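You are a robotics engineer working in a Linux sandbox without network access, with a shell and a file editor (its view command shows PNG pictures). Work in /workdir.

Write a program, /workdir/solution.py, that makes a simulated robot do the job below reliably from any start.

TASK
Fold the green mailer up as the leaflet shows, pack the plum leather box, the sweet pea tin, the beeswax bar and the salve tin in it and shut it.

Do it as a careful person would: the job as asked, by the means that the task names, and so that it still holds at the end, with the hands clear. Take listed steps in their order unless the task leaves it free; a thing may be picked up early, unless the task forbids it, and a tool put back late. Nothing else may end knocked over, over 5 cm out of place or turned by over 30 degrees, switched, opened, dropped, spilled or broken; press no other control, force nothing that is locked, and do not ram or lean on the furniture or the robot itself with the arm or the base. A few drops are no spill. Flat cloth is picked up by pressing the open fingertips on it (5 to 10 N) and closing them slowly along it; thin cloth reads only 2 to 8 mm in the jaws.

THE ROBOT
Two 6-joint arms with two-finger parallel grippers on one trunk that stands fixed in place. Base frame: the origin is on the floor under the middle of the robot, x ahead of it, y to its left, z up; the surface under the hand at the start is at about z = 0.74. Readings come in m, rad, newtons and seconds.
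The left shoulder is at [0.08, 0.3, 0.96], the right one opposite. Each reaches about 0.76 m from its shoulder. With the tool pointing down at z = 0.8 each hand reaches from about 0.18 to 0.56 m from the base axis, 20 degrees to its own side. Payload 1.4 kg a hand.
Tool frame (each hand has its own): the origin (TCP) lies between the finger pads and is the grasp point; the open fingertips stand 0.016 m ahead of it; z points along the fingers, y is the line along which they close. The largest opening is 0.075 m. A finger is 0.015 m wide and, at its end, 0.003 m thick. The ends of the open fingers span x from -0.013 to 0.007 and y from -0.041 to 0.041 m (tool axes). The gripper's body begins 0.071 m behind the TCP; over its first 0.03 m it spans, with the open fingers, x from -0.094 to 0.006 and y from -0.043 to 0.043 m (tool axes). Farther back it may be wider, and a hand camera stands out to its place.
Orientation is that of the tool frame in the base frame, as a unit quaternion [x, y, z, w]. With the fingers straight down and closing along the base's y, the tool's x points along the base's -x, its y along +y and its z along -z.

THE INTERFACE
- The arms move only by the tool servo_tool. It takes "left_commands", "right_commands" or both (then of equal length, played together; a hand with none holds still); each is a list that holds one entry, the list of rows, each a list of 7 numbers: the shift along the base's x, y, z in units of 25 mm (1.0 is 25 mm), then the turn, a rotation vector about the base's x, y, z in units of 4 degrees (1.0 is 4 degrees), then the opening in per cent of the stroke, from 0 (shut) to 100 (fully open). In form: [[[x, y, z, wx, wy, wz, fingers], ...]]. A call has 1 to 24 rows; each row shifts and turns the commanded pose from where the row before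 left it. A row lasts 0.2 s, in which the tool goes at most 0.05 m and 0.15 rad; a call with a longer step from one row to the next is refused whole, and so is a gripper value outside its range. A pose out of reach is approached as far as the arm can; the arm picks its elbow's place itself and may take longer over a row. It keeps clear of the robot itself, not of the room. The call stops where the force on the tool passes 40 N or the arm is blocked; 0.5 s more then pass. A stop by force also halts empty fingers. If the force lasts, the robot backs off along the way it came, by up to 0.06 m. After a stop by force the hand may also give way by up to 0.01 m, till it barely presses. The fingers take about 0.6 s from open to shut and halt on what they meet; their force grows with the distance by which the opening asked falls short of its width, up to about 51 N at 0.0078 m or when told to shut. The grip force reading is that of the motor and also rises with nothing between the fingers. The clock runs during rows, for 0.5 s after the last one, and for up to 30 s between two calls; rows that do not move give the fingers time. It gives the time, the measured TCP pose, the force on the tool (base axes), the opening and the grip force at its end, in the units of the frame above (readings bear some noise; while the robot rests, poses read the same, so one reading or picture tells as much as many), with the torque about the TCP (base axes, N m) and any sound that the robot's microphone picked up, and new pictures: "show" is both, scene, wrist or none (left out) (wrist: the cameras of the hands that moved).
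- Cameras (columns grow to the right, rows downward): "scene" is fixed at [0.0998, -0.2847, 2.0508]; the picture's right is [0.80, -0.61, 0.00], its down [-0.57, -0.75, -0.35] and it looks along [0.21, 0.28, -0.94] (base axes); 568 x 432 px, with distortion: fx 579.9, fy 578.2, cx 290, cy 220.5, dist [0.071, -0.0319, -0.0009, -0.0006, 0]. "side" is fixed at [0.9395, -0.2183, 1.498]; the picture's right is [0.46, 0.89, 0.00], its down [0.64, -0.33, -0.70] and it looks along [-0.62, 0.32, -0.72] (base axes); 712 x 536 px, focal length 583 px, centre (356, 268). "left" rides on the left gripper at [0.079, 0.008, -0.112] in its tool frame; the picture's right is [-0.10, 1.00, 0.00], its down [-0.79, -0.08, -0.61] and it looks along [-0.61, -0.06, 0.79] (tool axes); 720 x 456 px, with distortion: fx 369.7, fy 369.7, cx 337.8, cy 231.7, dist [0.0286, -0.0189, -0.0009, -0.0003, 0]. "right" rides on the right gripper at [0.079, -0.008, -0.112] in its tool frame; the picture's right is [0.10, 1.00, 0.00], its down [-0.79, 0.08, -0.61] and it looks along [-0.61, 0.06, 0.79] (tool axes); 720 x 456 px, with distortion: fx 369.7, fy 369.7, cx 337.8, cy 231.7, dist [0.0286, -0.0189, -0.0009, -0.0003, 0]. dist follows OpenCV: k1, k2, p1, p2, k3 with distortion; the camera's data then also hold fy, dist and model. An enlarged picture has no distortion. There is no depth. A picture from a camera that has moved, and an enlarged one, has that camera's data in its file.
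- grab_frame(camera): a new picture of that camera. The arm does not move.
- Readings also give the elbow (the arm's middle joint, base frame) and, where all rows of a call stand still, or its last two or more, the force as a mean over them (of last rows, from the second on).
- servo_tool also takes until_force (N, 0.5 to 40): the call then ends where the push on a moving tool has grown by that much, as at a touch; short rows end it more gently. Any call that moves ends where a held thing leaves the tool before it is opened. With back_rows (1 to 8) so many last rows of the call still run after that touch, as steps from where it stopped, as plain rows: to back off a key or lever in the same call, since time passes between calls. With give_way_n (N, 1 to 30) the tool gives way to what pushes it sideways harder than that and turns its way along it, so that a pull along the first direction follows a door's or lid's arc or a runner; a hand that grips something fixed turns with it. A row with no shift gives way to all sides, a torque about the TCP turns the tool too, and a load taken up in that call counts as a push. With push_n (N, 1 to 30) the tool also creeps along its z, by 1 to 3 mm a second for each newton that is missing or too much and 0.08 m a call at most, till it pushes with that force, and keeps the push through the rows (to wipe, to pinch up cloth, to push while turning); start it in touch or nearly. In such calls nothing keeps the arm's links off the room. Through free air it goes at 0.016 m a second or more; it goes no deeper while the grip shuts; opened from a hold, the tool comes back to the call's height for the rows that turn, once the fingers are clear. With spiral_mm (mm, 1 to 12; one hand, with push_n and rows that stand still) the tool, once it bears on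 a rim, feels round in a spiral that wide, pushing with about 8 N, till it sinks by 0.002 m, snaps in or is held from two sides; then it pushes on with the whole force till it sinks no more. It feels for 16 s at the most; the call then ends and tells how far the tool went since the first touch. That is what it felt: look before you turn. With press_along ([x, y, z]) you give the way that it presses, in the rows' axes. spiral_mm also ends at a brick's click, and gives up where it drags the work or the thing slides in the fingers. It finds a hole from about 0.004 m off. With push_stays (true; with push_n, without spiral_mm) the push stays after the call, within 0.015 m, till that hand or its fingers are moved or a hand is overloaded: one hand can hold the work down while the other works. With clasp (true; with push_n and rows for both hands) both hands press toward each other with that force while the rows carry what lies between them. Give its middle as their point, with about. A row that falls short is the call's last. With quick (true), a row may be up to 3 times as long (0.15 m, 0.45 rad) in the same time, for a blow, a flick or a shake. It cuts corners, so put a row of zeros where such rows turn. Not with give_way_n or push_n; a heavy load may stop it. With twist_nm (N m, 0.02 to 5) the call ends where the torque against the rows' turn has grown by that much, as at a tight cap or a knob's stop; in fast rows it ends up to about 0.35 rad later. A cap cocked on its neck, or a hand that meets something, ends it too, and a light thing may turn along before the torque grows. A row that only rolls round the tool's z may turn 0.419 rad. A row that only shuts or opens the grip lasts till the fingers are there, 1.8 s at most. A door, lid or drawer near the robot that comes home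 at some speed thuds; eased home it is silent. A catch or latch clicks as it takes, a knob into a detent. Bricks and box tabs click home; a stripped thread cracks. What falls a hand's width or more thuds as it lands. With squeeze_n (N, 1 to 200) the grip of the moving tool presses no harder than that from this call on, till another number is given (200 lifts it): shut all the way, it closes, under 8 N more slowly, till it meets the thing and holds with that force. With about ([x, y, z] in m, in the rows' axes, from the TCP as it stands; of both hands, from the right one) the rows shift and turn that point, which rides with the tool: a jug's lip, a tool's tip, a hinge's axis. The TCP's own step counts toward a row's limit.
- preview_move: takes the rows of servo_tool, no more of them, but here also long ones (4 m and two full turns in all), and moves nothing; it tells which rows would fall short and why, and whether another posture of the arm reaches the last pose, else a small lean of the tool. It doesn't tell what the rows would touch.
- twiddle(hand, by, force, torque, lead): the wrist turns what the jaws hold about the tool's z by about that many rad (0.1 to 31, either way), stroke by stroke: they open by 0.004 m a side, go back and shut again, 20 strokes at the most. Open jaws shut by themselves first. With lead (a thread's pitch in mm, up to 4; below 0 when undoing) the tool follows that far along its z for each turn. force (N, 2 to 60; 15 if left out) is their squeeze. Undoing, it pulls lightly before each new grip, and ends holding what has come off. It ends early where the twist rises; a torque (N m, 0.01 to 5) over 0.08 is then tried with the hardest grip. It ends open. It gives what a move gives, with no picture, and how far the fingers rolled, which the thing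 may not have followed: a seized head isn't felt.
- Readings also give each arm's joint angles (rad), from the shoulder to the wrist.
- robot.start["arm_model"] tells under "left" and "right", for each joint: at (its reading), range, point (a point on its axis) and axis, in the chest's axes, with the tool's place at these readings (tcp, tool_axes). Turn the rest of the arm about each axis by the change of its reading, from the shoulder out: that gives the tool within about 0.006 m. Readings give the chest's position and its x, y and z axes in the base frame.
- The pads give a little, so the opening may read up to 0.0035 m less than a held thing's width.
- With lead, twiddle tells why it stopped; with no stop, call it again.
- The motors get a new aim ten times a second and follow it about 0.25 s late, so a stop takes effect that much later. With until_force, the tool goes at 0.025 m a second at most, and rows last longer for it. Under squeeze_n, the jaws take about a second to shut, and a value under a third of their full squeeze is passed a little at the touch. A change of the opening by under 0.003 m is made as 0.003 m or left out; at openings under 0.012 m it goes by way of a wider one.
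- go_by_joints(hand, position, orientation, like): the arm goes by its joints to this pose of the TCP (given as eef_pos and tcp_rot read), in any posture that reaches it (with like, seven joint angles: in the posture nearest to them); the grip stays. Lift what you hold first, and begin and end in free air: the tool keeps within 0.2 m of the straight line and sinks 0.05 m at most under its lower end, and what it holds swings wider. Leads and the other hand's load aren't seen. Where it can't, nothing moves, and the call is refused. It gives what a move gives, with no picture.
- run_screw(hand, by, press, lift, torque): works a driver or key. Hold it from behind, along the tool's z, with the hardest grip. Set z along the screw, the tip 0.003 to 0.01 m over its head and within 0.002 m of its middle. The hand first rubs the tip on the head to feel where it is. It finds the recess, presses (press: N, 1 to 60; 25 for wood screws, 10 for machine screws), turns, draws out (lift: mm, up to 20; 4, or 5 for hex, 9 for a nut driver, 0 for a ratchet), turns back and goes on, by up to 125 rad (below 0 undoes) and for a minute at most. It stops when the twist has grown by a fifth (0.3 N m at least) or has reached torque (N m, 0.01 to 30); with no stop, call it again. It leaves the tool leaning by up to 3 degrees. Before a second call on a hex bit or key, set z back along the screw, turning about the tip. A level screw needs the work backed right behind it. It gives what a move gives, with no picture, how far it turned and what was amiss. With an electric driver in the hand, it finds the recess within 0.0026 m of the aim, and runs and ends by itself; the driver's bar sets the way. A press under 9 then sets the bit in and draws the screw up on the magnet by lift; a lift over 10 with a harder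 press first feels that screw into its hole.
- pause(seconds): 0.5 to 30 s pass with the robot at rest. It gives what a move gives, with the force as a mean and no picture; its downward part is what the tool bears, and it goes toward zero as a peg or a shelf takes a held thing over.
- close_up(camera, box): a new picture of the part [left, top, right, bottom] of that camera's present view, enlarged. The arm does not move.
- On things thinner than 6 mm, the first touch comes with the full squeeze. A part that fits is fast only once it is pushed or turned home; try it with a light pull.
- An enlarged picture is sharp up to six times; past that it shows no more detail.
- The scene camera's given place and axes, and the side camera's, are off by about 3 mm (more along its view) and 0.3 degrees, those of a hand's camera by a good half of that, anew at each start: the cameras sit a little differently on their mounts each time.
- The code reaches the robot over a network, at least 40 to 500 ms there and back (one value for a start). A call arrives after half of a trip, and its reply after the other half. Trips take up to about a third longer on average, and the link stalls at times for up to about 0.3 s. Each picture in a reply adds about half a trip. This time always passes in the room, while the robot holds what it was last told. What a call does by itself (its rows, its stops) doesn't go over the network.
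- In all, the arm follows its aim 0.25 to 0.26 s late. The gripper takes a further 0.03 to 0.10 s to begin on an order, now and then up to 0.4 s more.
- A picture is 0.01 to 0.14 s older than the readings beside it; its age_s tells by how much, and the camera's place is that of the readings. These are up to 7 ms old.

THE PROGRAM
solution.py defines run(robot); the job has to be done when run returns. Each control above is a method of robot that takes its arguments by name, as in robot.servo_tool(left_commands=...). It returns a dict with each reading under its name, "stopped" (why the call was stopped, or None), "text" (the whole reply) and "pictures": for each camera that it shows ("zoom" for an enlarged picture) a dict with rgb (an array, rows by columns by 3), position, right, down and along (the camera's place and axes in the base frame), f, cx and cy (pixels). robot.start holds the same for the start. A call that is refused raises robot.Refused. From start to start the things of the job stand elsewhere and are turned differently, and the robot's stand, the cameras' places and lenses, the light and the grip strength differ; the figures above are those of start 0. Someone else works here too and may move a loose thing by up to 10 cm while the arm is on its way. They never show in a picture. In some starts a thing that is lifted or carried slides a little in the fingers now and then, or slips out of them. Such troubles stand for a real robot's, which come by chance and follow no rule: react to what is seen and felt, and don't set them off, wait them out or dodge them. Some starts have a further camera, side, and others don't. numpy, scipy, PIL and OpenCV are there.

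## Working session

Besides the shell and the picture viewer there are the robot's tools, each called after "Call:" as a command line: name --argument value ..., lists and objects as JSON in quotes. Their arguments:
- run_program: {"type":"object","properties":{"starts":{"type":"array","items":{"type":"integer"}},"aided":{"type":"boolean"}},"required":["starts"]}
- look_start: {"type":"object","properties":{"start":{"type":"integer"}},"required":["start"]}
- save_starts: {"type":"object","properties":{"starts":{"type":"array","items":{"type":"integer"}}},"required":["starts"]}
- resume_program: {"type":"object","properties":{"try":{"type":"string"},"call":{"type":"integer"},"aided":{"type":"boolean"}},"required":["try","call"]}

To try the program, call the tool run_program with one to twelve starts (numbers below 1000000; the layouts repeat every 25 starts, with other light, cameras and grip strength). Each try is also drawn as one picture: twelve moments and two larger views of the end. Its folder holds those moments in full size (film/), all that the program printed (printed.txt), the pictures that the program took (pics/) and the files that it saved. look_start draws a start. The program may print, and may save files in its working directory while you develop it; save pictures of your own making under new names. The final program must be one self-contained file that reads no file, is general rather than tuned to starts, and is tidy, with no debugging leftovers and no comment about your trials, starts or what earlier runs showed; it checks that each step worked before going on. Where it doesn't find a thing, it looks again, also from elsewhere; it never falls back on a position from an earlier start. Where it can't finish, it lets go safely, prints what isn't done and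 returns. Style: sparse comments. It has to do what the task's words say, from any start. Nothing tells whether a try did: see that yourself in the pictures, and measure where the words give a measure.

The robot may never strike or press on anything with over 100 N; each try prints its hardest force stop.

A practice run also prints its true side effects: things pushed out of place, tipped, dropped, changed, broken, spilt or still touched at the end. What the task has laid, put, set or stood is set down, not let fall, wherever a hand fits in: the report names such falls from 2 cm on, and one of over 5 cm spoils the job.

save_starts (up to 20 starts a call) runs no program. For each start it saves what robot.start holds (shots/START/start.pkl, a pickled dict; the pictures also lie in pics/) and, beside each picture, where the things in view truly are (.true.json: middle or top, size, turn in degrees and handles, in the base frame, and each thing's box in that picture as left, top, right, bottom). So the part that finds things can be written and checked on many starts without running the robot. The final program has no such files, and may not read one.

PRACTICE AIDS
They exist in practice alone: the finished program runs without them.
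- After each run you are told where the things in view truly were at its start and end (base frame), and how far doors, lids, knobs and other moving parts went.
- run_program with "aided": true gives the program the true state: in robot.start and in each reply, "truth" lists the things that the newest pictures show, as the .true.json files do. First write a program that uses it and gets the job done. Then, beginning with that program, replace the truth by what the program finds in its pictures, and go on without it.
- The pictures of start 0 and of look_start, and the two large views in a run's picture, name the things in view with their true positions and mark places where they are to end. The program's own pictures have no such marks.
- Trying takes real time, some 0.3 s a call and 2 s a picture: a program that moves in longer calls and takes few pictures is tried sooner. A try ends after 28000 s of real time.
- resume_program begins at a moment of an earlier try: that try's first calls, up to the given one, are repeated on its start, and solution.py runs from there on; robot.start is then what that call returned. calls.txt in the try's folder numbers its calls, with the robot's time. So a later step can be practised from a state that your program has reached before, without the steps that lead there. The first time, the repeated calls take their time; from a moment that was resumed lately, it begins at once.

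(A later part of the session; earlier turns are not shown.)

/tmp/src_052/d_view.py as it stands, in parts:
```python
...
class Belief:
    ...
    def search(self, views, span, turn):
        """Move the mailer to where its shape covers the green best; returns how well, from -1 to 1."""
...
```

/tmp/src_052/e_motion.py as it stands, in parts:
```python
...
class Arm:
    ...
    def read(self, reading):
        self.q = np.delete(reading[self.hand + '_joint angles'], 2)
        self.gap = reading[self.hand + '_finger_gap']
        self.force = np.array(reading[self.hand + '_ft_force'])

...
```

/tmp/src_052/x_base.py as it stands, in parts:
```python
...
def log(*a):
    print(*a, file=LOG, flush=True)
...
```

```bash
cd /workdir; cat > lifts.py <<'EOF'
import sys,re,glob,os
for d in sorted(glob.glob(f'runs/{sys.argv[1]}_start*')):
    L=open(d+'/log.txt').read().split('\nSTEP ')
    side=bool(glob.glob(d+'/pics/*side*'))
    for i,b in enumerate(L):
        m=re.match(r'\d+ (lift|fold) the (\w+) side (\d)',b)
        if not m: continue
        H=m[2][0].upper()
        def ang(l): return ' '.join((re.search(H+k+r':(\S+)',l) or [0,'0'])[1] for k in('outer','top','inner'))
        ls=b.split('\n'); k=[j for j,l in enumerate(ls) if 'miss' in l]; j=[j for j,l in enumerate(ls) if 'MID' in l]
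        look=[l for l in ls if 'LOOK' in l]
        tag='SHORT' if 'SHORT' in b else 'DEEP' if 'DEEP' in b else ''
        e=lambda l:re.search(r'e\[.*\] F\[.*?\]',l)[0].replace(' ','')
        print(d[-3:],'S' if side else '-',m[1],H,m[3],tag,'| pre',ang(look[0]) if look else '','|',e(ls[k[0]-1]) if k else '','| mid',(e(ls[j[0]-1])+' '+ang(ls[j[0]])) if j else '','| end',ang(look[-1]) if look else '')
EOF
python3 lifts.py 052
```

```text
300 S lift R 1 SHORT | pre 0 0 0 | e[-1,-2,-3]F[-5,-7,2] | mid e[-3,5,-1]F[4,-1,0] 15(0) 33(0) 15(0) | end 15?(0) 33?(11) -1
300 S lift R 2  | pre 1 10(3) -1(3) | e[-3,-3,-2]F[-4,-10,3] | mid e[2,3,2]F[-2,-6,0] 57(2) 28(3) 9(3) | end 57?(23) 28?(14) 1
300 S fold R 1  | pre 57?(23) 13 1 |  | mid e[0,7,0]F[-2,-3,4] 87(23) 93(14) 18(-0) | end 90 90 90
300 S lift L 1  | pre 1 1 1 | e[-1,3,0]F[3,7,1] | mid e[1,-8,0]F[0,0,-3] 1 1 1 | end 1? 1?(12) 1?(8)
300 S lift L 2 DEEP | pre 1? 23(12) -2(8) |  | mid e[-2,-7,1]F[0,1,-3] 0 23(12) -2(8) | end 0 23?(31) -2?(0)
300 S lift L 3 DEEP | pre 0 32 -1 |  | mid e[-2,-6,0]F[-1,1,-3] 0 32 -1 | end 0 32? -1?
300 S lift L 4 DEEP | pre 0 34 0 |  | mid e[-3,-7,0]F[0,0,-3] 0 34 0 | end 0 34? 0
300 S lift L 5 DEEP | pre 0 34 0 |  | mid e[-1,-7,2]F[0,1,-3] 0 34 0 | end 0 34?(31) -0?(4)
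300 S lift L 6 DEEP | pre 0 35(31) -0(4) |  | mid e[-3,-7,0]F[1,1,-3] 0 35(31) -0(4) | end 0 35? 0
305 S lift R 1  | pre 0 0 0 | e[-3,-5,-1]F[2,-6,6] | mid e[-3,6,0]F[-4,-3,0] 0 0 0 | end -0?(2) 0?(9) 0
305 S lift R 2  | pre 0 0 0 | e[-4,-4,-1]F[2,-7,6] | mid e[-3,-1,-2]F[-3,-5,-1] 36(0) 53(0) 14(-0) | end 36?(10) 53?(23) 14?(-1)
305 S fold R 1  | pre 36?(10) 23 0 |  | mid e[15,-4,16]F[-2,-4,10] 54(10) 97(23) 15(-1) | end 54(27) 58 3(1)
305 S fold R 2  | pre 54?(27) 58 3(1) |  | mid e[-6,-13,-9]F[2,-2,4] 15(27) 126(60) 9(1) | end 0(17) 148(78) 2(7)
305 S fold R 3  | pre 9 88(82) 2(7) |  | mid e[-16,-8,-15]F[0,-1,4] 4(10) 139(82) 6 | end 1(9) 147(51) 2(43)
305 S fold R 4  | pre 9 90(53) 2(42) |  | mid e[-16,-7,-15]F[2,0,3] 4(10) 140(53) 6(42) | end 2(21) 147(46) 3(41)
305 S fold R 5  | pre 9(24) 91(45) 3(41) |  | mid e[-16,-8,-14]F[2,-2,3] 4(11) 139(52) 6(43) | end 1(20) 150(46) 3(42)
305 S fold R 6  | pre 9(22) 91(46) 3(42) |  | mid e[-18,-10,-17]F[1,-1,3] 2(10) 140(52) 6(43) | end 2(9) 147(50) 3(46)
308 S lift L 1  | pre 0 0 0 | e[-2,2,0]F[-4,7,2] | mid e[-1,-7,1]F[-4,4,0] 0 0 0 | end 0?(2) 0 0
308 S lift L 2  | pre 0 7(1) -2(1) | e[-2,1,1]F[-4,9,2] | mid e[0,12,-4]F[-3,7,1] 50(1) 26(1) 10(1) | end 50?(19) 26?(12) 10?(-0)
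308 S fold L 1  | pre 50?(19) 10 0 |  | mid e[1,-3,0]F[0,2,5] 88(19) 94(11) 24(-0) | end 90 73(34) 106(1)
308 S fold L 2  | pre 90 74(34) 105(1) |  | mid e[-19,13,-19]F[-1,2,2] 90 75(34) 104(1) | end 90 80(90) 100(90)
308 S lift R 1 SHORT | pre 1 1 0 | e[-2,-3,-2]F[-4,-7,3] | mid e[-3,4,-1]F[3,-2,1] 13(1) 35(0) 15(0) | end 13?(-1) 35?(12) -1
308 S lift R 2  | pre -0(2) 12(3) -1(3) | e[-3,-2,-2]F[-5,-8,4] | mid e[3,1,0]F[-2,-5,1] 46(2) 43(3) 12(3) | end 46?(16) 43?(19) 0
308 S fold R 1  | pre 46?(16) 18 0 |  | mid e[1,6,1]F[1,-1,6] 87(16) 94(18) 16(-0) | end 90 90 90
309 S lift L 1  | pre 0 0 0 | e[-4,0,-1]F[-6,6,3] | mid e[0,0,-1]F[-4,2,0] 57(1) 26(-0) 10(-0) | end 57?(22) 26?(12) 1
309 S fold L 1  | pre 57?(22) 11 1 |  | mid e[3,-7,2]F[-1,0,4] 87(22) 93(12) 18(-0) | end 90 91 90
309 S lift R 1  | pre 1 0 0 | e[1,0,-1]F[-4,-7,4] | mid e[-2,0,-3]F[-3,-3,0] 39(0) 54(0) 12(0) | end 39?(13) 54?(17) 12?(5)
309 S fold R 1  | pre 39?(12) 23(17) 0(5) |  | mid e[1,8,2]F[-1,0,6] 86(12) 90(17) 23(5) | end 90 91 89
311 S lift R 1 SHORT | pre 0 0 0 | e[-3,-4,-1]F[-5,-7,3] | mid e[-2,3,-1]F[5,-1,1] 12(-0) 35(0) 15(0) | end 12?(-0) 35?(12) -1
311 S lift R 2  | pre -0(2) 12(3) -1(3) | e[0,-1,-1]F[-4,-7,3] | mid e[4,2,0]F[-2,-4,0] 56(2) 31(3) 9(3) | end 56?(22) 31?(16) 1
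311 S fold R 1  | pre 56?(22) 15 1 |  | mid e[-1,8,-1]F[-1,-3,6] 87(22) 91(15) 23(-0) | end 90 90 90
311 S lift L 1  | pre 0 1 1 | e[-1,6,0]F[2,6,5] | mid e[-3,1,-2]F[-5,3,0] 62(0) 12(1) 8(1) | end 62?(27) 12?(1) 1
311 S fold L 1  | pre 62?(27) 3(1) 1 |  | mid e[0,-2,1]F[0,0,6] 88(27) 98(1) 15(1) | end 90 87(90) 93(90)
313 S lift L 1  | pre 0 1 0 | e[-3,2,-1]F[-4,7,3] | mid e[0,-2,0]F[-5,5,0] 59(0) 22(0) 10(0) | end 59?(23) 22?(12) 1
313 S fold L 1  | pre 59?(24) 9(10) 1 |  | mid e[2,-8,3]F[-2,3,5] 85(24) 90(10) 20(-0) | end 90 91 90
313 S lift R 1 SHORT | pre 1 0 0 | e[-3,-8,-1]F[-2,-8,7] | mid e[-4,4,-1]F[4,-2,0] 14(0) 29(0) 14(0) | end 14?(-1) 29?(9) -1
313 S lift R 2  | pre 0 8(2) -1(2) | e[-3,-2,0]F[-2,-7,4] | mid e[1,1,2]F[-3,-4,0] 48(1) 40(2) 13(2) | end 48?(17) 40?(19) 0
313 S fold R 1  | pre 48?(17) 17 0 |  | mid e[3,6,5]F[0,-1,7] 84(17) 89(17) 19(-0) | end 90 90 90
317 S lift R 1 SHORT | pre 0 0 0 | e[-1,-1,-1]F[-3,-5,3] | mid e[-3,4,0]F[5,-1,0] 16(1) 33(0) 15(-0) | end 16?(1) 33?(13) -1
317 S lift R 2  | pre 2(3) 11(3) -1(3) | e[-3,-2,-1]F[-4,-8,2] | mid e[0,5,1]F[-3,-5,-2] 59(3) 26(3) 8(3) | end 59?(25) 26?(15) 1
317 S fold R 1  | pre 59?(25) 13 1 |  | mid e[-2,5,-1]F[-1,-2,6] 88(25) 99(14) 16(-0) | end 90 88(90) 92(90)
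317 S lift L 1  | pre 1 1 0 | e[-1,1,-1]F[-2,6,6] | mid e[-1,-1,-1]F[-4,3,1] 1 40(0) 13(0) | end 1?(18) 40?(18) 0
317 S fold L 1  | pre 1?(18) 17 0 |  | mid e[2,-8,0]F[1,0,6] 87(18) 92(18) 20(-0) | end 90 91 90
321 S lift L 1  | pre 0 1 1 | e[-4,0,-1]F[-5,6,3] | mid e[-1,0,-1]F[-4,4,0] 67(1) 8(0) 8(0) | end 67?(28) 8?(1) 1
321 S fold L 1  | pre 67?(28) 0 1 |  | mid e[2,-5,2]F[-1,1,6] 86(28) 93(1) 16(1) | end 90 89 92(90)
321 S lift R 1  | pre 0 1 0 | e[-3,-2,-1]F[-3,-6,4] | mid e[-1,0,0]F[-4,-4,0] 0 50(1) 14(1) | end 1?(12) 50?(21) 0
321 S fold R 1  | pre 1?(12) 21 0 |  | mid e[0,5,2]F[0,-2,7] 86(12) 92(21) 17(-0) | end 90 85(90) 95(90)
322 S lift L 1  | pre 0 0 0 | e[-1,0,-1]F[-5,7,2] | mid e[0,-2,-1]F[-4,4,0] 68(0) 9(-0) 7(-0) | end 68?(28) 9?(5) 1
322 S fold L 1  | pre 68?(28) 1(4) 1 |  | mid e[-1,-8,3]F[-1,2,7] 86(28) 93(4) 16(-1) | end 90 90 90
322 S lift R 1  | pre 0 1 1 | e[-2,-8,-2]F[-1,-6,6] | mid e[-1,2,-2]F[-3,-4,0] 37(1) 51(1) 13(1) | end 37?(10) 51?(23) 0
322 S fold R 1  | pre 37?(10) 22 0 |  | mid e[0,7,2]F[-1,-1,6] 86(10) 92(22) 18(-0) | end 90 90 90
323 S lift R 1 SHORT | pre 0 0 0 | e[-2,-4,-1]F[-5,-7,3] | mid e[-2,2,-1]F[4,-1,0] 13(-0) 33(0) 15(0) | end 13?(-2) 33?(12) -1
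323 S lift R 2  | pre -0(2) 11(2) -1(2) | e[-3,-3,-1]F[-4,-10,4] | mid e[2,-7,-1]F[-2,-7,-1] 48(2) 31(2) 10(2) | end 48?(18) 31?(14) 10?(-0)
323 S fold R 1  | pre 48?(18) 14 0 |  | mid e[11,8,11]F[-2,-2,7] 82(18) 78(14) 21(-0) | end 90 82(90) 98(90)
323 S lift L 1  | pre 0 1 1 | e[0,3,-1]F[2,6,5] | mid e[1,-1,-2]F[-4,3,0] 66(0) 8(1) 7(1) | end 66?(26) 8?(4) 1
323 S fold L 1  | pre 66?(27) 1(3) 1 |  | mid e[-1,-5,-1]F[2,0,5] 88(27) 98(3) 18(-1) | end 90 91 90
324 S lift R 1  | pre 0 0 0 | e[-2,-3,0]F[-5,-8,5] | mid e[-1,9,0]F[-4,-4,-2] 0 0 0 | end 0 0?(22) 0
324 S lift R 2 DEEP | pre 0 24 -1 |  | mid e[0,5,3]F[-3,-2,-1] 0 24 -1 | end 0 24?(30) -1?(0)
324 S lift R 3 DEEP | pre 0 38(37) 0 |  | mid e[0,5,1]F[-3,-3,-1] 0 38(37) 0 | end 0 38? 0
324 S lift R 4 DEEP | pre 0 39 0 |  | mid e[0,5,2]F[-3,-4,0] 0 39 0 | end 0 39? 0
324 S lift R 5 DEEP | pre 0 40 0 |  | mid e[-2,3,0]F[-5,-3,0] 0 40 0 | end 0 40? 0
324 S lift R 6 DEEP | pre 0 40(39) 0 |  | mid e[0,5,1]F[-3,-3,-1] 0 40(39) 0 | end 0 40?(43) -0?(-2)
```

```bash
cd /workdir; cat > lifts2.py <<'EOF'
import sys,re,glob,os
rows=[]
for d in sorted(glob.glob('runs/05[012]_start*')):
    L=open(d+'/log.txt').read().split('\nSTEP ')
    for i,b in enumerate(L[:-1]):
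        m=re.match(r'\d+ lift the (\w+) side (\d)',b)
        if not m or 'SHORT' in b: continue
        H=m[1][0].upper()
        def ang(l,ks): return [(re.search(r'\b'+k+r':([-\d]+)',l) or [0,'0'])[1] for k in ks]
        ls=b.split('\n'); mid=[l for l in ls if 'MID' in l]; look=[l for l in ls if 'LOOK' in l]; nxt=[l for l in L[i+1].split('\n') if 'LOOK' in l]
        if not mid or not nxt or 'DEEP' in b or 'miss' not in b: continue
        pre=ang(look[0],(H+'fe',H+'be','front','back')); after=ang(nxt[0],(H+'top',)); md=ang(mid[0],(H+'outer',H+'top',H+'fe',H+'be'))
        rows.append((min(int(pre[0]),int(pre[1])),d[5:8],d[-3:],H,m[2],'fe,be,front,back',*pre,'| mid',*md,'| top rest',*after,L[i+1][3:7]))
for r in sorted(rows): print(*r)
EOF
python3 lifts2.py; sed -n 40,50p src/b_model.py
```

```text
70 052 324 R 1 fe,be,front,back 70 89 88 89 | mid 0 0 70 89 | top rest 24 lift
71 052 300 L 1 fe,be,front,back 87 71 87 91 | mid 1 1 87 72 | top rest 23 lift
73 051 321 R 1 fe,be,front,back 85 73 88 88 | mid 1 0 85 73 | top rest 21 lift
75 050 205 L 1 fe,be,front,back 85 75 91 90 | mid 0 1 85 76 | top rest 19 lift
75 051 309 R 1 fe,be,front,back 86 75 87 88 | mid 1 0 86 76 | top rest 22 fold
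76 052 309 R 1 fe,be,front,back 85 76 87 89 | mid 39 54 85 76 | top rest 23 fold
77 051 306 L 1 fe,be,front,back 89 77 87 88 | mid 37 50 89 77 | top rest 21 fold
77 051 316 R 1 fe,be,front,back 85 77 90 90 | mid 1 55 86 77 | top rest 24 fold
77 051 324 R 1 fe,be,front,back 77 91 88 88 | mid 0 1 77 91 | top rest 27 fold
77 052 311 L 1 fe,be,front,back 89 77 87 88 | mid 62 12 89 77 | top rest 3 fold
77 052 322 R 1 fe,be,front,back 85 77 88 89 | mid 37 51 85 77 | top rest 22 fold
78 050 208 R 1 fe,be,front,back 87 78 91 87 | mid 42 48 87 78 | top rest 20 fold
78 050 210 R 1 fe,be,front,back 89 78 88 89 | mid 0 0 89 78 | top rest -0 lift
78 050 210 R 2 fe,be,front,back 89 78 88 89 | mid 0 -0 89 78 | top rest -0 lift
78 050 210 R 3 fe,be,front,back 89 78 88 89 | mid 0 -0 89 78 | top rest -0 lift
78 050 210 R 4 fe,be,front,back 89 78 88 89 | mid 41 47 89 78 | top rest 20 fold
78 050 217 L 1 fe,be,front,back 85 78 90 89 | mid 0 53 86 78 | top rest 23 lift
78 050 223 L 1 fe,be,front,back 89 78 87 89 | mid 0 55 89 78 | top rest 24 lift
78 051 302 L 1 fe,be,front,back 88 78 90 88 | mid 46 44 88 78 | top rest 19 fold
78 051 314 R 1 fe,be,front,back 86 78 88 89 | mid 40 54 86 78 | top rest 24 fold
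78 051 318 L 1 fe,be,front,back 88 78 90 87 | mid 42 50 88 78 | top rest 22 fold
78 051 319 R 1 fe,be,front,back 91 78 89 89 | mid 1 53 91 78 | top rest 25 fold
78 052 308 R 2 fe,be,front,back 89 78 86 90 | mid 46 43 89 78 | top rest 18 fold
78 052 309 L 1 fe,be,front,back 78 86 88 89 | mid 57 26 86 86 | top rest 11 fold
78 052 313 R 2 fe,be,front,back 90 78 88 90 | mid 48 40 90 78 | top rest 17 fold
79 052 313 L 1 fe,be,front,back 79 89 88 90 | mid 59 22 86 89 | top rest 9 fold
79 052 317 L 1 fe,be,front,back 90 79 89 89 | mid 1 40 90 79 | top rest 17 fold
80 050 205 R 1 fe,be,front,back 80 86 91 89 | mid 0 0 80 86 | top rest 2 lift
80 050 205 R 2 fe,be,front,back 80 86 92 89 | mid 0 2 81 86 | top rest 17 lift
80 050 211 R 1 fe,be,front,back 86 80 87 89 | mid 39 51 86 80 | top rest 22 fold
80 052 317 R 2 fe,be,front,back 80 89 88 89 | mid 59 26 87 89 | top rest 13 fold
81 050 200 R 1 fe,be,front,back 87 81 88 88 | mid 0 47 87 81 | top rest 20 fold
81 050 205 R 3 fe,be,front,back 81 86 91 90 | mid 32 60 85 86 | top rest 28 fold
81 051 307 R 1 fe,be,front,back 89 81 91 89 | mid 32 61 89 81 | top rest 27 fold
81 052 321 R 1 fe,be,front,back 81 87 89 88 | mid 0 50 84 87 | top rest 21 fold
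82 050 200 L 1 fe,be,front,back 90 82 87 88 | mid 38 54 90 82 | top rest 24 fold
82 050 201 L 1 fe,be,front,back 87 82 89 88 | mid 43 46 87 82 | top rest 19 fold
82 050 208 L 1 fe,be,front,back 82 89 91 87 | mid 41 52 86 89 | top rest 23 fold
82 051 302 R 1 fe,be,front,back 82 88 90 87 | mid 0 52 85 88 | top rest 22 fold
82 051 303 L 1 fe,be,front,back 88 82 88 88 | mid 36 52 88 82 | top rest 22 fold
83 052 323 R 2 fe,be,front,back 83 88 86 92 | mid 48 31 83 88 | top rest 14 fold
84 052 321 L 1 fe,be,front,back 85 84 89 88 | mid 67 8 88 84 | top rest 0 fold
84 052 323 L 1 fe,be,front,back 84 86 86 91 | mid 66 8 87 86 | top rest 1 fold
85 050 213 R 1 fe,be,front,back 88 85 87 90 | mid 0 0 88 85 | top rest 0 lift
85 050 213 R 2 fe,be,front,back 88 85 87 90 | mid 33 52 88 85 | top rest 23 lift
85 050 220 R 1 fe,be,front,back 90 85 89 89 | mid 43 45 90 85 | top rest 19 fold
86 050 223 R 1 fe,be,front,back 86 87 87 89 | mid 38 54 86 87 | top rest 24 fold
86 051 306 R 1 fe,be,front,back 87 86 87 88 | mid 0 53 87 86 | top rest 22 fold
86 051 307 L 1 fe,be,front,back 86 88 90 89 | mid 0 0 86 88 | top rest -0 lift
86 051 307 L 2 fe,be,front,back 86 88 90 90 | mid 40 50 86 88 | top rest 21 fold
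86 051 309 L 1 fe,be,front,back 86 89 86 91 | mid 44 43 86 89 | top rest 43 take
86 051 321 L 1 fe,be,front,back 87 86 88 88 | mid 38 52 87 86 | top rest 22 fold
86 052 300 R 2 fe,be,front,back 86 89 87 91 | mid 57 28 86 89 | top rest 13 fold
86 052 305 R 2 fe,be,front,back 91 86 85 92 | mid 36 53 91 86 | top rest 23 fold
86 052 308 L 1 fe,be,front,back 86 106 85 92 | mid 0 0 86 104 | top rest 7 lift
86 052 308 L 2 fe,be,front,back 86 104 85 92 | mid 50 26 86 104 | top rest 10 fold
86 052 311 R 2 fe,be,front,back 86 86 87 89 | mid 56 31 86 86 | top rest 15 fold
87 050 201 R 1 fe,be,front,back 87 87 89 88 | mid 44 47 87 87 | top rest 20 fold
87 051 303 R 1 fe,be,front,back 87 87 88 88 | mid 41 49 87 87 | top rest 20 fold
87 051 314 L 1 fe,be,front,back 88 87 87 89 | mid 0 48 88 87 | top rest 20 fold
87 051 316 L 1 fe,be,front,back 90 87 90 90 | mid 54 29 90 87 | top rest 11 fold
87 051 318 R 1 fe,be,front,back 87 88 90 87 | mid 0 1 87 88 | top rest 0 lift
87 051 318 R 2 fe,be,front,back 87 88 90 87 | mid 1 50 87 88 | top rest 21 fold
87 052 322 L 1 fe,be,front,back 87 88 88 89 | mid 68 9 88 88 | top rest 1 fold
88 050 217 R 1 fe,be,front,back 88 88 90 89 | mid 44 48 88 88 | top rest 20 fold
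88 050 220 L 1 fe,be,front,back 88 92 89 89 | mid 49 36 88 92 | top rest 15 fold
89 050 204 L 1 fe,be,front,back 89 89 87 89 | mid 37 53 89 89 | top rest 23 lift
89 050 204 L 2 fe,be,front,back 89 89 87 89 | mid 55 38 89 89 | top rest 24 fold
89 050 210 L 1 fe,be,front,back 89 89 88 89 | mid 0 52 89 89 | top rest 23 fold
89 050 211 L 1 fe,be,front,back 91 89 87 89 | mid 0 51 91 89 | top rest 22 fold
90 050 213 L 1 fe,be,front,back 90 90 87 90 | mid 38 54 90 90 | top rest 24 fold
90 050 215 L 1 fe,be,front,back 90 91 87 90 | mid 49 37 90 91 | top rest 15 fold
90 050 215 R 1 fe,be,front,back 90 92 87 91 | mid 35 55 90 92 | top rest 25 fold
90 051 319 L 1 fe,be,front,back 90 94 89 89 | mid 43 47 90 94 | top rest 20 fold
91 052 305 R 1 fe,be,front,back 91 105 85 92 | mid 0 0 91 86 | top rest 0 lift
             for a in (1, -1) for b in (1, -1)]
    panels = {
        'floor': Panel(None, (0, 0), EZ, both([(-66.5, 108.2), (66.5, 108.2)]), slots),
        'front': Panel('floor', (-66.5, 0), EY, both(
            [(-123.3, 2), (-124.8, 5.6), (-128.4, 9.5), (-134, 11.3), (-134, 105), (-66.5, 105)])),
        'back': Panel('floor', (66.5, 0), -EY, both([(66.5, 105), (134.2, 105)])),
        'lid': Panel('back', (134.2, 0), -EY, both([(134.2, 97.5), (263.5, 97.5)])),
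        'tuck': Panel('lid', (263.5, 0), -EY, both(
            [(263.5, 91.8), (302, 91.8), (311, 90.3), (317.7, 86.5), (323.3, 78.8), (325, 70)]))}
    ear = [(70, 104.8), (70, 162.5), (73.5, 166.6), (116, 166.6), (129, 142.5), (131.3, 104.8)]
    for hand, s in SIDE.items():
```

```bash
cd /workdir; cat > ears.py <<'EOF'
import sys,re,glob
for d in sorted(glob.glob(f'runs/{sys.argv[1]}_start*')):
    L=open(d+'/log.txt').read().split('\nSTEP ')
    for key in ('Lfe','Lbe','Rfe','Rbe'):
        out=[]; last=None; on=False
        for b in L:
            name=b.split(' place')[0]
            m=re.match(r'\d+ fold the (\w)\w+ (\w)\w+ ear',name)
            mine=bool(m) and m[1].upper()+m[2]+'e'==key; on|=mine
            if not on: continue
            if re.match(r'\d+ fold the '+{'L':'left','R':'right'}[key[0]]+' side',name): break
            for l in b.split('\n'):
                v=re.search(key+r':([-\d]+)(\?)?(\([-\d]+\))?',l)
                if v and not v[2] and ('LOOK' in l or 'MID' in l) and (last is None or abs(int(v[1])-last)>2):
                    last=int(v[1]); out.append(f"{'*' if mine else ''.join(w[0] for w in name.split()[1:-1] if w!='the')+':'}{v[1]}{(v[3] or '') if 'LOOK' in l else ''}")
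        if last is not None and (last<83 or len(sys.argv)>2): print(d[5:8],d[-3:],key,*out)
EOF
python3 ears.py '05[012]'
```

```text
050 200 Lbe *-2 *154 *82 bw:78(82) frfe:82
050 205 Lbe *-6 *160 *84 bw:81(83) lrs:78 frs:75
050 208 Rbe *-2 *158 *83 bw:80(83)
050 210 Rbe *-3 *159 *84 bw:79(85)
050 211 Rbe *-7 *158 *83 flbe:80
050 217 Lbe *-2 *154 *82 frbe:79(83)
050 223 Lbe *-3 *154 *81 lrs:78
051 302 Lbe *-2 *159 *84 bw:81(84) frs:78
051 303 Lbe *-2 *130 *67 *157 *82
051 306 Lbe *-2 *156 *81 bw:77(80)
051 307 Rbe *-2 *158 *82 bw:85 fls:82
051 309 Rbe *-2 *161 *84 bw:79(83) fls:76
051 312 Rbe *-3 *43 *19(21) *150 *80
051 314 Rbe *-7 *131 *67 *159 *83 flbe:80
051 316 Rbe *-6 *156 *82 flfe:79(82)
051 318 Lbe *-5 *160 *84 bw:79(83)
051 319 Rbe *-3 *154 *83(78) bw:80(82)
051 321 Rbe *-6 *160 *83 bw:76(82) fls:73
051 324 Lfe *16 *167 *90 bw:87(90) frs:84 frs:81 frs:78 frs:82
051 324 Lbe *-2 *154 *82 lrs:79(82) frs:76(78) frs:70 frs:67
051 324 Rfe *1 *163 *87 frbe:77
052 300 Lbe *-2 *152 *80 bw:76(79) bw:72(79)
052 305 Lfe *16 *168 *87 lrs:84 frs:80 frs:77
052 305 Lbe *-6 *150 *78 bw:74
052 308 Rbe *-2 *153 *77 bw:74(79) fls:77
052 309 Rbe *-2 *155 *81 lls:78
052 311 Lbe *-2 *151 *80 bw:77
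052 313 Rbe *-3 *150 *80
052 317 Lbe *-3 *151 *81
052 322 Rbe *-2 *152 *80 fls:77
052 324 Lbe *-2 *152 *82 lrs:79
052 324 Rfe *1 *168 *89 frbe:70
```

```bash
cd /workdir; awk '/^STEP.*fold the right front ear 1/{f=1} /^STEP.*lift the right side 1/{f=0} f' runs/052_start324/log.txt | cut -c1-210 | grep -v CHECKP | head -40
```

```text
STEP 10 fold the right front ear 1 place [ 0.387  0.029 -6.81 ] left ears
159 310s r [-114, -150, 68] e[-21, 11, 24] F[3, 3, -1] g0  
160 315s r [-93, -160, 45] e[-2, 0, -1] F[0, 1, 3] g0  
   LOOK [116, 112] 161 315s dM [-1.1, -2.0] -0.2  Lbe:81(83) Lfe:87(89) Linner:1? Ltop:1 Lwing:1 Rbe:-4? Rfe:1 back:89 front:88
162 318s r [-78, -152, 37] e[-4, -2, -2] F[-2, -2, 3] g0  
163 321s r [-54, -64, 39] e[-7, 1, -1] F[-1, -1, 4] g0  
   MID 164 321s dM [-1.1, -2.0] -0.2  Lbe:81(83) Lfe:87(89) Linner:1? Ltop:1? Lwing:1 Rbe:-4? Rfe:168(1) back:89 front:88
      force right [-0.8 -1.8  0.8] ff [-1.4  0.6 -0.1]
165 323s r [-33, -139, 55] e[-2, -1, -1] F[2, 2, -4] g0  
   LOOK [765, 659] 169 323s dM [-0.7, -2.9] -0.2  Lbe:80(82) Lfe:87 Linner:1? Ltop:1? Lwing:1 Rbe:-4 Rfe:89 back:89 front:88?
STEP 11 fold the right back ear 1 place [ 0.387  0.029 -6.809] left ears
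170 334s r [92, -163, 31] e[-4, -1, -3] F[0, 0, 1] g0  
   LOOK [74, 72] 171 334s dM [-0.7, -3.0] -0.3  Lbe:80(82) Lfe:87(88) Linner:1? Ltop:1? Lwing:1 Rbe:-4 Rfe:89? back:89 front:88?
172 336s r [79, -151, 27] e[-1, -2, -1] F[4, 0, -2] g0  
173 340s r [46, -64, 30] e[1, 1, 2] F[-2, -4, 3] g0  
   MID 174 340s dM [-0.7, -3.0] -0.3  Lbe:80(82) Lfe:87(88) Linner:1? Ltop:1? Lwing:1 Rbe:166(-3) Rfe:89 back:89 front:88?
      force right [ 1.9  0.6 -1.6] ff [ 1.4  0.6 -0. ]
175 344s r [13, -134, 42] e[0, 0, -1] F[2, 2, -3] g0  
   LOOK [752, 624] 179 344s dM [-0.9, -2.6] -0.2  Lbe:80 Lfe:86 Linner:1? Ltop:1? Lwing:1 Rbe:89 Rfe:70 back:89? front:88?
```

```bash
cd /workdir; for s in 305 308 323; do echo == $s; awk '/^STEP.*brace the walls 1/{f=1} /^STEP.*fold the .* front ear 1/{if(f)exit} f' runs/052_start$s/log.txt | sed 's/[LR]\(inner\|outer\|top\|wing\):[-0-9?()]* //g' | cut -c1-170 | grep -v CHECKP; done; echo; for d in runs/05[012]_start*; do echo -n "${d:5:3} ${d: -3} "; awk '/^STEP.*brace the walls 1/{f=1} /^STEP.*fold the .* front ear 1/{if(f)exit} f' $d/log.txt | grep LOOK | tail -n +2 | grep -o "back:[^ ]* front:[^ ]*" | sed 's/back://;s/ front:/,/' | tr '\n' ' '; echo; done
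```

```text
== 305
STEP 10 brace the walls 1 place [ 0.398 -0.008  7.165] right front
   bridge left 48 (50, 0.012, -10)
147 249s l [20, 92, 138] e[12, 24, 26] F[0, 0, 2] g0  
148 251s l [5, 68, 110] e[-3, 1, -2] F[0, 0, 2] g67  
   LOOK [102, 94] 149 251s dM [1.2, -1.3] -0.2  Lbe:78 Lfe:87 Rbe:-3? Rfe:1 back:78 front:87 lid:1
150 253s l [6, 68, 87] e[-1, 1, -3] F[1, 1, 2] g67  
151 255s l [-15, 67, 76] e[-9, 0, -2] F[1, 3, 20] g67  
   MID 152 255s dM [1.2, -1.3] -0.2  Lbe:77 Lfe:88 Rbe:-3? Rfe:1 back:90(78) front:87 lid:1
153 256s r [-69, -64, 38] e[-4, -4, -3] F[-2, 0, -3] g2  
154 257s r [-68, -63, 39] e[-3, -3, -2] F[-2, -1, -2] g26  
155 259s r [-70, -72, 83] e[-3, 0, -1] F[-1, 1, -3] g26  
   LOOK [694, 548] 159 259s dM [0.4, -1.0] -0.2  Lbe:77(78) Lfe:88 Rbe:-3? Rfe:1 back:91 front:86 lid:1
160 263s l [-16, 69, 75] e[-11, 1, -3] F[1, 1, 22] g67  
   LOOK [698, 553] 164 263s dM [0.3, -1.0] -0.2  Lbe:77 Lfe:88 Rbe:-3? Rfe:1 back:91 front:86 lid:1
165 265s l [-10, 69, 74] e[-7, 2, -2] F[5, 0, 20] g70  
   LOOK [707, 570] 169 265s dM [0.3, -0.9] -0.2  Lbe:74 Lfe:87(89) Rbe:-3? Rfe:1 back:84 front:92 lid:1
170 268s l [-13, 69, 76] e[-6, 2, -1] F[-5, 0, 23] g70  
   LOOK [714, 571] 174 268s dM [0.4, -1.0] -0.2  Lbe:74(75) Lfe:86 Rbe:-3? Rfe:1 back:91 front:86 lid:1
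== 308
STEP 10 brace the walls 1 place [ 0.384 -0.046 -3.07 ] left front
   bridge right 18 (40, 0, 0)
145 249s r [20, -72, 101] e[-2, -1, -3] F[-2, -2, 1] g67  
   LOOK [82, 80] 146 249s dM [0.0, 1.3] 0.1  Lbe:-4? Lfe:1 Rbe:77 Rfe:89 back:73 front:87 lid:1
147 251s r [19, -73, 78] e[-3, -1, -4] F[1, -1, 2] g67  
148 252s r [21, -72, 83] e[-1, 0, 1] F[0, -1, -2] g67  
149 254s r [-2, -72, 69] e[-5, -1, 0] F[0, -2, 21] g66  
   MID 150 254s dM [0.0, 1.3] 0.1  Lbe:-4? Lfe:1 Rbe:75(77) Rfe:89 back:84(73) front:87 lid:1
151 255s l [-67, 62, 40] e[2, 2, -1] F[2, -4, -4] g2  
152 256s l [-67, 60, 43] e[2, 1, 2] F[2, -2, -2] g26  
153 258s l [-72, 73, 85] e[0, 2, 1] F[-2, 0, -2] g26  
   LOOK [775, 654] 157 258s dM [-0.5, 1.1] 0.1  Lbe:-4? Lfe:1 Rbe:74(79) Rfe:89 back:84 front:86 lid:1
158 261s r [-6, -72, 68] e[-5, 0, -1] F[-2, -1, 23] g60  
   LOOK [721, 592] 162 261s dM [-0.6, 1.1] 0.1  Lbe:-4? Lfe:1 Rbe:73(76) Rfe:89(92) back:90 front:86
== 323
STEP 11 brace the walls 1 place [0.385 0.055 0.315] right front
   bridge left 0 (45, 0, 10)
157 279s l [20, 67, 104] e[-2, 0, -2] F[1, 0, -2] g67  
   LOOK [67, 51] 158 279s dM [0.5, -1.3] -0.4  Lbe:74 Lfe:88(90) Rbe:-7? Rfe:1 back:79 front:86 lid:1
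159 280s l [20, 68, 79] e[-2, 0, -5] F[0, 1, 2] g67  
160 281s l [21, 68, 82] e[0, 1, -2] F[1, 0, -3] g67  
161 283s l [4, 67, 72] e[-6, -1, 0] F[-1, 3, 22] g67  
   MID 162 283s dM [0.5, -1.3] -0.4  Lbe:73 Lfe:88 Rbe:-7? Rfe:1 back:88(79) front:86 lid:1
163 285s r [-69, -63, 39] e[3, -3, -2] F[1, 2, -3] g3  
164 286s r [-70, -62, 40] e[2, -3, -1] F[2, 1, -3] g27  
165 287s r [-75, -75, 83] e[0, -3, -2] F[-1, 1, -2] g27  
   LOOK [664, 490] 169 287s dM [0.3, -1.3] -0.3  Lbe:72(75) Lfe:89 Rbe:-7? Rfe:1 back:89 front:86 lid:1

050 200 92,84 88,87 
050 201 88,85 90,87 88,88 
050 204 91,84 90,88 
050 205 90,86 90,86 90,90 
050 208 92,85 87,90 
050 210 92,86 91,86 89,88 
050 211 84,83 89,87 
050 213 88,85 90,87 
050 215 86,87 89,88 
050 217 88,85 89,86(84) 89,89(88) 
050 220 89,86 89,86 89,88 
050 223 88,85 89,86 
051 302 90,86 91,86 88,89 
051 303 88,84 88,87 
051 306 90,85 90,86 89,86 
051 307 89,86 89,86 90,89 
051 309 92,84 84,92 90,87 
051 312 75,87 75,87 75,85 75,85 74,86 74,86 74,85 74,85 74,86 74,86 73,86 
051 314 87,86 89,87 
051 316 85,85 89,88(86) 88,88(86) 90,90(88) 
051 318 92,86 87,89 
051 319 89,85 89,88 
051 321 92,86 90,86 88,88 
051 324 82,82 89,87 88,88 
052 300 92,84 86,91 90,87 
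052 305 91,86 91,86 84,92 91,86 
052 308 84,86 90,86 
052 309 87,85 89,87 
052 311 90,86 90,86 89,86 
052 312 
052 313 88,86 90,88 
052 317 88,85 89,87 
052 321 92,83 88,88 
052 322 84,84 89,88 
052 323 89,86 
052 324 84,82 89,88 
```

```bash
cd /workdir; awk '/^STEP.*fold the right side 1/{f=1} /^STEP.*fold the right side 2/{f=0} f' runs/052_start305/log.txt | cut -c1-220 | grep -v CHECKP | head -24; echo; awk '/^STEP.*fold the left side 1/{f=1} /^STEP.*lift the right side 1/{f=0} f' runs/052_start308/log.txt | sed 's/[R]\(inner\|outer\|top\|wing\):[-0-9?()]* //g'| cut -c1-200 | grep -v CHECKP | head -70
```

```text
STEP 17 fold the right side 1 place [ 0.398 -0.008  6.857] left ears
   across right 0 0.7 (((0.02), (0.0)), -1, (32, 42, 0.6944444444444445))
248 406s r [21, -275, 60] e[-4, -1, -1] F[0, 1, 3] g52  
   LOOK [101, 99] 249 406s dM [1.5, -1.2] 0.2  Lbe:72 Lfe:84 Lwing:1 Rbe:86? Rfe:91? Router:36?(10) Rtop:23 Rwing:1? back:92 front:85 lid:1
250 408s r [21, -276, 33] e[-4, -1, -1] F[0, 1, 3] g52  
251 409s r [22, -275, 31] e[-3, -1, -3] F[-5, 0, 1] g52  
252 410s r [23, -274, 34] e[-1, 0, 0] F[0, -1, -3] g52  
253 411s r [25, -274, 26] e[0, 0, 0] F[0, -1, 3] g52  
254 416s r [36, -109, 72] e[15, -4, 16] F[-2, -4, 10] g53  
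   MID 255 416s dM [6.6, -0.8] 2.2  Lbe:75(73) Lfe:80(85) Lwing:1 Rbe:89 Rfe:95(91) Rinner:15(-1) Router:54(10) Rtop:97(23) Rwing:-1 back:92 front:85 lid:1
      force right [  2.8   2.4 -11.2] ff [ 0.  -0.  -4.6]
256 418s r [66, -102, 72] e[43, 2, 49] F[-3, -4, 15] g19  
   MID 257 418s dM [6.6, -0.8] 2.2  Lbe:75(73) Lfe:80(85) Lwing:1 Rbe:89 Rfe:95(91) Rinner:14(-1) Router:54(10) Rtop:98(23) Rwing:-1 back:92? front:85? lid:1?
      force right [ 0.8  2.7 -9.9] ff [ 0.   0.  -1.1]
   MID 258 418s dM [6.6, -0.8] 2.2  Lbe:75(73) Lfe:80(85) Lwing:1 Rbe:89 Rfe:95(91) Rinner:14(80) Router:54(90) Rtop:98(90) Rwing:-1 back:92? front:85? lid:1?
      force right [ 0.8  2.7 -9.9] ff [ 0.   0.  -1.1]
259 421s r [68, -101, 68] e[46, 4, 51] F[-7, -4, 25] g1  
   MID 260 421s dM [6.6, -0.8] 2.2  Lbe:75(73) Lfe:80(85) Lwing:1 Rbe:89 Rfe:95(91) Rinner:12(80) Router:54(90) Rtop:100(90) Rwing:-4(0) back:92? front:85? lid:1?
261 423s r [66, -103, 72] e[44, 2, 48] F[1, -2, 5] g1  
262 424s r [66, -103, 72] e[44, 2, 48] F[1, -1, 6] g1  
263 427s r [21, -109, 122] e[1, -6, 1] F[0, -1, -3] g70  
   guess [2, 30, 0] 6093 [50, 29, 0] [650. 423.]
   guess [22, 34, 2] 6119 [45, 34, 2] [650. 423.]
   guess [44, 45, 4] 6266 [27, 55, 5] [660. 505.]

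STEP 15 fold the left side 1 place [ 0.383 -0.046 -2.661] right ears
   across left 0 2.5 (((-0.027), (0.7656249999999998)), 1, (-32, -42, 0.6944444444444445))
212 355s l [28, 274, 65] e[-4, 1, -4] F[0, -1, 2] g52  
   LOOK [99, 83] 213 355s dM [-0.2, 0.9] -0.4  Lbe:104? Lfe:86? Louter:50?(19) Ltop:10 Rbe:75(78) Rfe:93 back:92 front:85
214 357s l [29, 274, 39] e[-3, 1, -2] F[0, -1, 2] g52  
215 358s l [29, 274, 31] e[-3, 1, -3] F[1, 0, 3] g52  
216 363s l [28, 102, 55] e[1, -3, 0] F[0, 2, 5] g54  
   MID 217 363s dM [0.8, 0.9] -0.4  Lbe:90(104) Lfe:89(87) Linner:24(-0) Louter:88(19) Ltop:94(11) Lwing:-2(0) Rbe:76 Rfe:94(92) back:92 front:85
      force left [-2.6  1.9 -1.4] ff [ 0.   0.  -4.6]
218 366s l [28, 103, 34] e[0, -1, 13] F[-7, 4, 15] g20  
   MID 219 366s dM [0.8, 0.9] -0.4  Lbe:90(104) Lfe:90(87) Linner:70(-0) Louter:89(19) Ltop:94(11) Lwing:-2(0) Rbe:76 Rfe:94(92) back:92? front:85?
      force left [ 3.8 -1.1 -6.3] ff [ 0.   0.  -1.1]
   MID 220 366s dM [0.8, 0.9] -0.4  Lbe:90(104) Lfe:90(87) Linner:70(80) Louter:89 Ltop:94(90) Lwing:-2(0) Rbe:76 Rfe:94(92) back:92? front:85?
      force left [ 3.8 -1.1 -6.3] ff [ 0.   0.  -1.1]
221 369s l [34, 98, 24] e[6, -6, 9] F[-4, 2, 17] g24  
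   MID 222 369s dM [0.8, 0.9] -0.4  Lbe:90(104) Lfe:90(87) Linner:70(80) Louter:89 Ltop:93(90) Lwing:-2?(0) Rbe:76 Rfe:94(92) back:91 front:85?
223 370s l [33, 102, 25] e[5, -3, 4] F[2, -2, -4] g24  
224 372s l [32, 107, 27] e[4, 2, 6] F[1, 0, -2] g9  
   MID 225 372s dM [0.8, 0.9] -0.4  Lbe:90(104) Lfe:90(87) Linner:112(80) Louter:90 Ltop:68(90) Lwing:-2(0) Rbe:77 Rfe:95(92) back:91 front:85?
227 376s l [30, 105, 21] e[3, -2, 6] F[-7, 1, 30] g9  
   MID 228 376s dM [-0.2, 0.9] -0.4  Lbe:90(104) Lfe:90(87) Linner:110(80) Louter:90 Ltop:70(90) Lwing:-2(0) Rbe:77 Rfe:95(92) back:91? front:85?
229 377s l [32, 108, 25] e[4, 1, 3] F[1, -1, -3] g9  
230 379s l [32, 107, 25] e[4, 1, 4] F[1, -1, -4] g9  
   MID 231 379s dM [-0.2, 0.9] -0.4  Lbe:90(104) Lfe:90(87) Linner:110(80) Louter:90 Ltop:70(90) Lwing:-2(0) Rbe:77 Rfe:95(92) back:91? front:85?
233 383s l [31, 104, 21] e[4, -3, 7] F[-6, -1, 33] g9  
   MID 234 383s dM [-0.2, 0.9] -0.4  Lbe:90(104) Lfe:90(87) Linner:109(80) Louter:90 Ltop:71(90) Lwing:-2(0) Rbe:77 Rfe:95(92) back:91? front:85
236 385s l [32, 108, 25] e[5, 1, 4] F[0, 1, -3] g9  
237 386s l [32, 108, 25] e[4, 1, 3] F[-1, 0, -3] g9  
   MID 238 386s dM [-0.2, 0.9] -0.4  Lbe:90(104) Lfe:90(87) Linner:109(80) Louter:90 Ltop:71(90) Lwing:-2?(0) Rbe:77 Rfe:95(92) back:91? front:85
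240 390s l [31, 104, 21] e[3, -4, 6] F[-6, 0, 32] g9  
   MID 241 390s dM [-0.2, 0.9] -0.4  Lbe:90(104) Lfe:90(87) Linner:108(80) Louter:90 Ltop:72(90) Lwing:-2?(0) Rbe:77 Rfe:95(92) back:91? front:85
243 392s l [32, 107, 24] e[4, -1, 3] F[-1, -1, -3] g9  
244 395s l [26, 109, 121] e[-1, 1, 0] F[0, -1, -3] g70  
   guess [2, 30, 0] 5225 [-36, -22, 0] [596. 429.]
   guess [22, 34, 2] 5256 [89, 34, 1] [585. 445.]
   guess [44, 45, 4] 5230 [89, 45, 4] [625. 444.]
   guess [44, 45, 42] 5249 [88, 42, 41] [586. 445.]
   guess [6, 66, 2] 5246 [94, 71, 2] [594. 437.]
   LOOK [585, 445] 248 395s dM [-0.3, 1.1] -0.3  Lbe:90(103) Lfe:90(87) Linner:106(1) Louter:90 Ltop:73(34) Lwing:-1 Rbe:78(81) Rfe:95 back:91? front:85
STEP 16 fold the left side 2 place [ 0.383 -0.046 -2.693] right ears
   across left 0 2.1 (((-0.027), (0.7656249999999998)), 1, (-32, -39, 1.340277777777778))
249 421s l [24, 118, 130] e[-3, 0, -4] F[0, -1, 3] g70  
   LOOK [58, 47] 250 421s dM [-0.1, 0.4] -0.4  Lbe:90(103) Lfe:90?(87) Linner:105(1) Louter:90 Ltop:74(34) Lwing:-1 Rbe:78(80) Rfe:96 back:91? front:85
251 423s l [24, 118, 104] e[-3, 1, -3] F[0, 0, 2] g70  
252 424s l [26, 117, 107] e[-1, 0, -1] F[0, 0, -3] g70  
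253 426s l [24, 118, 96] e[-2, 1, -3] F[0, 0, 2] g70  
254 428s l [7, 119, 35] e[-19, 13, -19] F[-1, 2, 2] g54  
   MID 255 428s dM [-0.1, 0.4] -0.4  Lbe:90(103) Lfe:90(87) Linner:104(1) Louter:90 Ltop:75(34) Lwing:-1 Rbe:78(80) Rfe:96 back:91? front:85
      force left [ 0.4 -0.1 -0.8] ff [ 0.  -0.  -4.6]
256 430s l [15, 111, 12] e[-11, 6, -8] F[-2, 1, 4] g20  
   MID 257 430s dM [-0.1, 0.4] -0.4  Lbe:90(103) Lfe:90(87) Linner:102(1) Louter:90 Ltop:78(34) Lwing:-1? Rbe:78(80) Rfe:96 back:91? front:85
      force left [0.2 0.2 1.2] ff [ 0.   0.  -1.1]
   MID 258 430s dM [-0.1, 0.4] -0.4  Lbe:90(103) Lfe:90(87) Linner:102(80) Louter:90 Ltop:78(90) Lwing:-1? Rbe:78(80) Rfe:96 back:91? front:85
      force left [0.2 0.2 1.2] ff [ 0.   0.  -1.1]
259 433s l [19, 105, 13] e[-7, 0, 2] F[-4, 2, 22] g9  
   MID 260 433s dM [-0.1, 0.4] -0.4  Lbe:90(103) Lfe:90(87) Linner:101(80) Louter:90 Ltop:79(90) Lwing:-1? Rbe:78(80) Rfe:96 back:91? front:85
261 435s l [19, 108, 14] e[-7, 4, -6] F[-2, 2, -4] g9  
262 436s l [19, 108, 15] e[-7, 3, -6] F[-2, 2, -4] g9  
   MID 263 436s dM [0.9, 0.5] -0.4  Lbe:90(103) Lfe:90(87) Linner:101(80) Louter:90 Ltop:79(90) Lwing:-1? Rbe:78(80) Rfe:96 back:91? front:85
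265 440s l [18, 106, 10] e[-9, -2, -1] F[-4, 0, 31] g9  ['heard: click, click']
   MID 266 440s dM [0.9, 0.5] -0.4  Lbe:90(103) Lfe:90(87) Linner:100(80) Louter:90 Ltop:80(90) Lwing:-1? Rbe:78(80) Rfe:96 back:91? front:85
267 442s l [20, 105, 13] e[-6, -2, 2] F[-7, 1, 24] g9  
268 444s r [-1, -70, 99] e[-2, 2, 0] F[0, 0, -3] g60  
   LOOK [522, 454] 272 444s dM [0.4, 1.2] -0.2  Lbe:90(103) Lfe:90(87) Linner:100(90) Louter:90 Ltop:80(90) Lwing:-1? Rbe:78 Rfe:89(95) back:91 front:85 lid:-1
```

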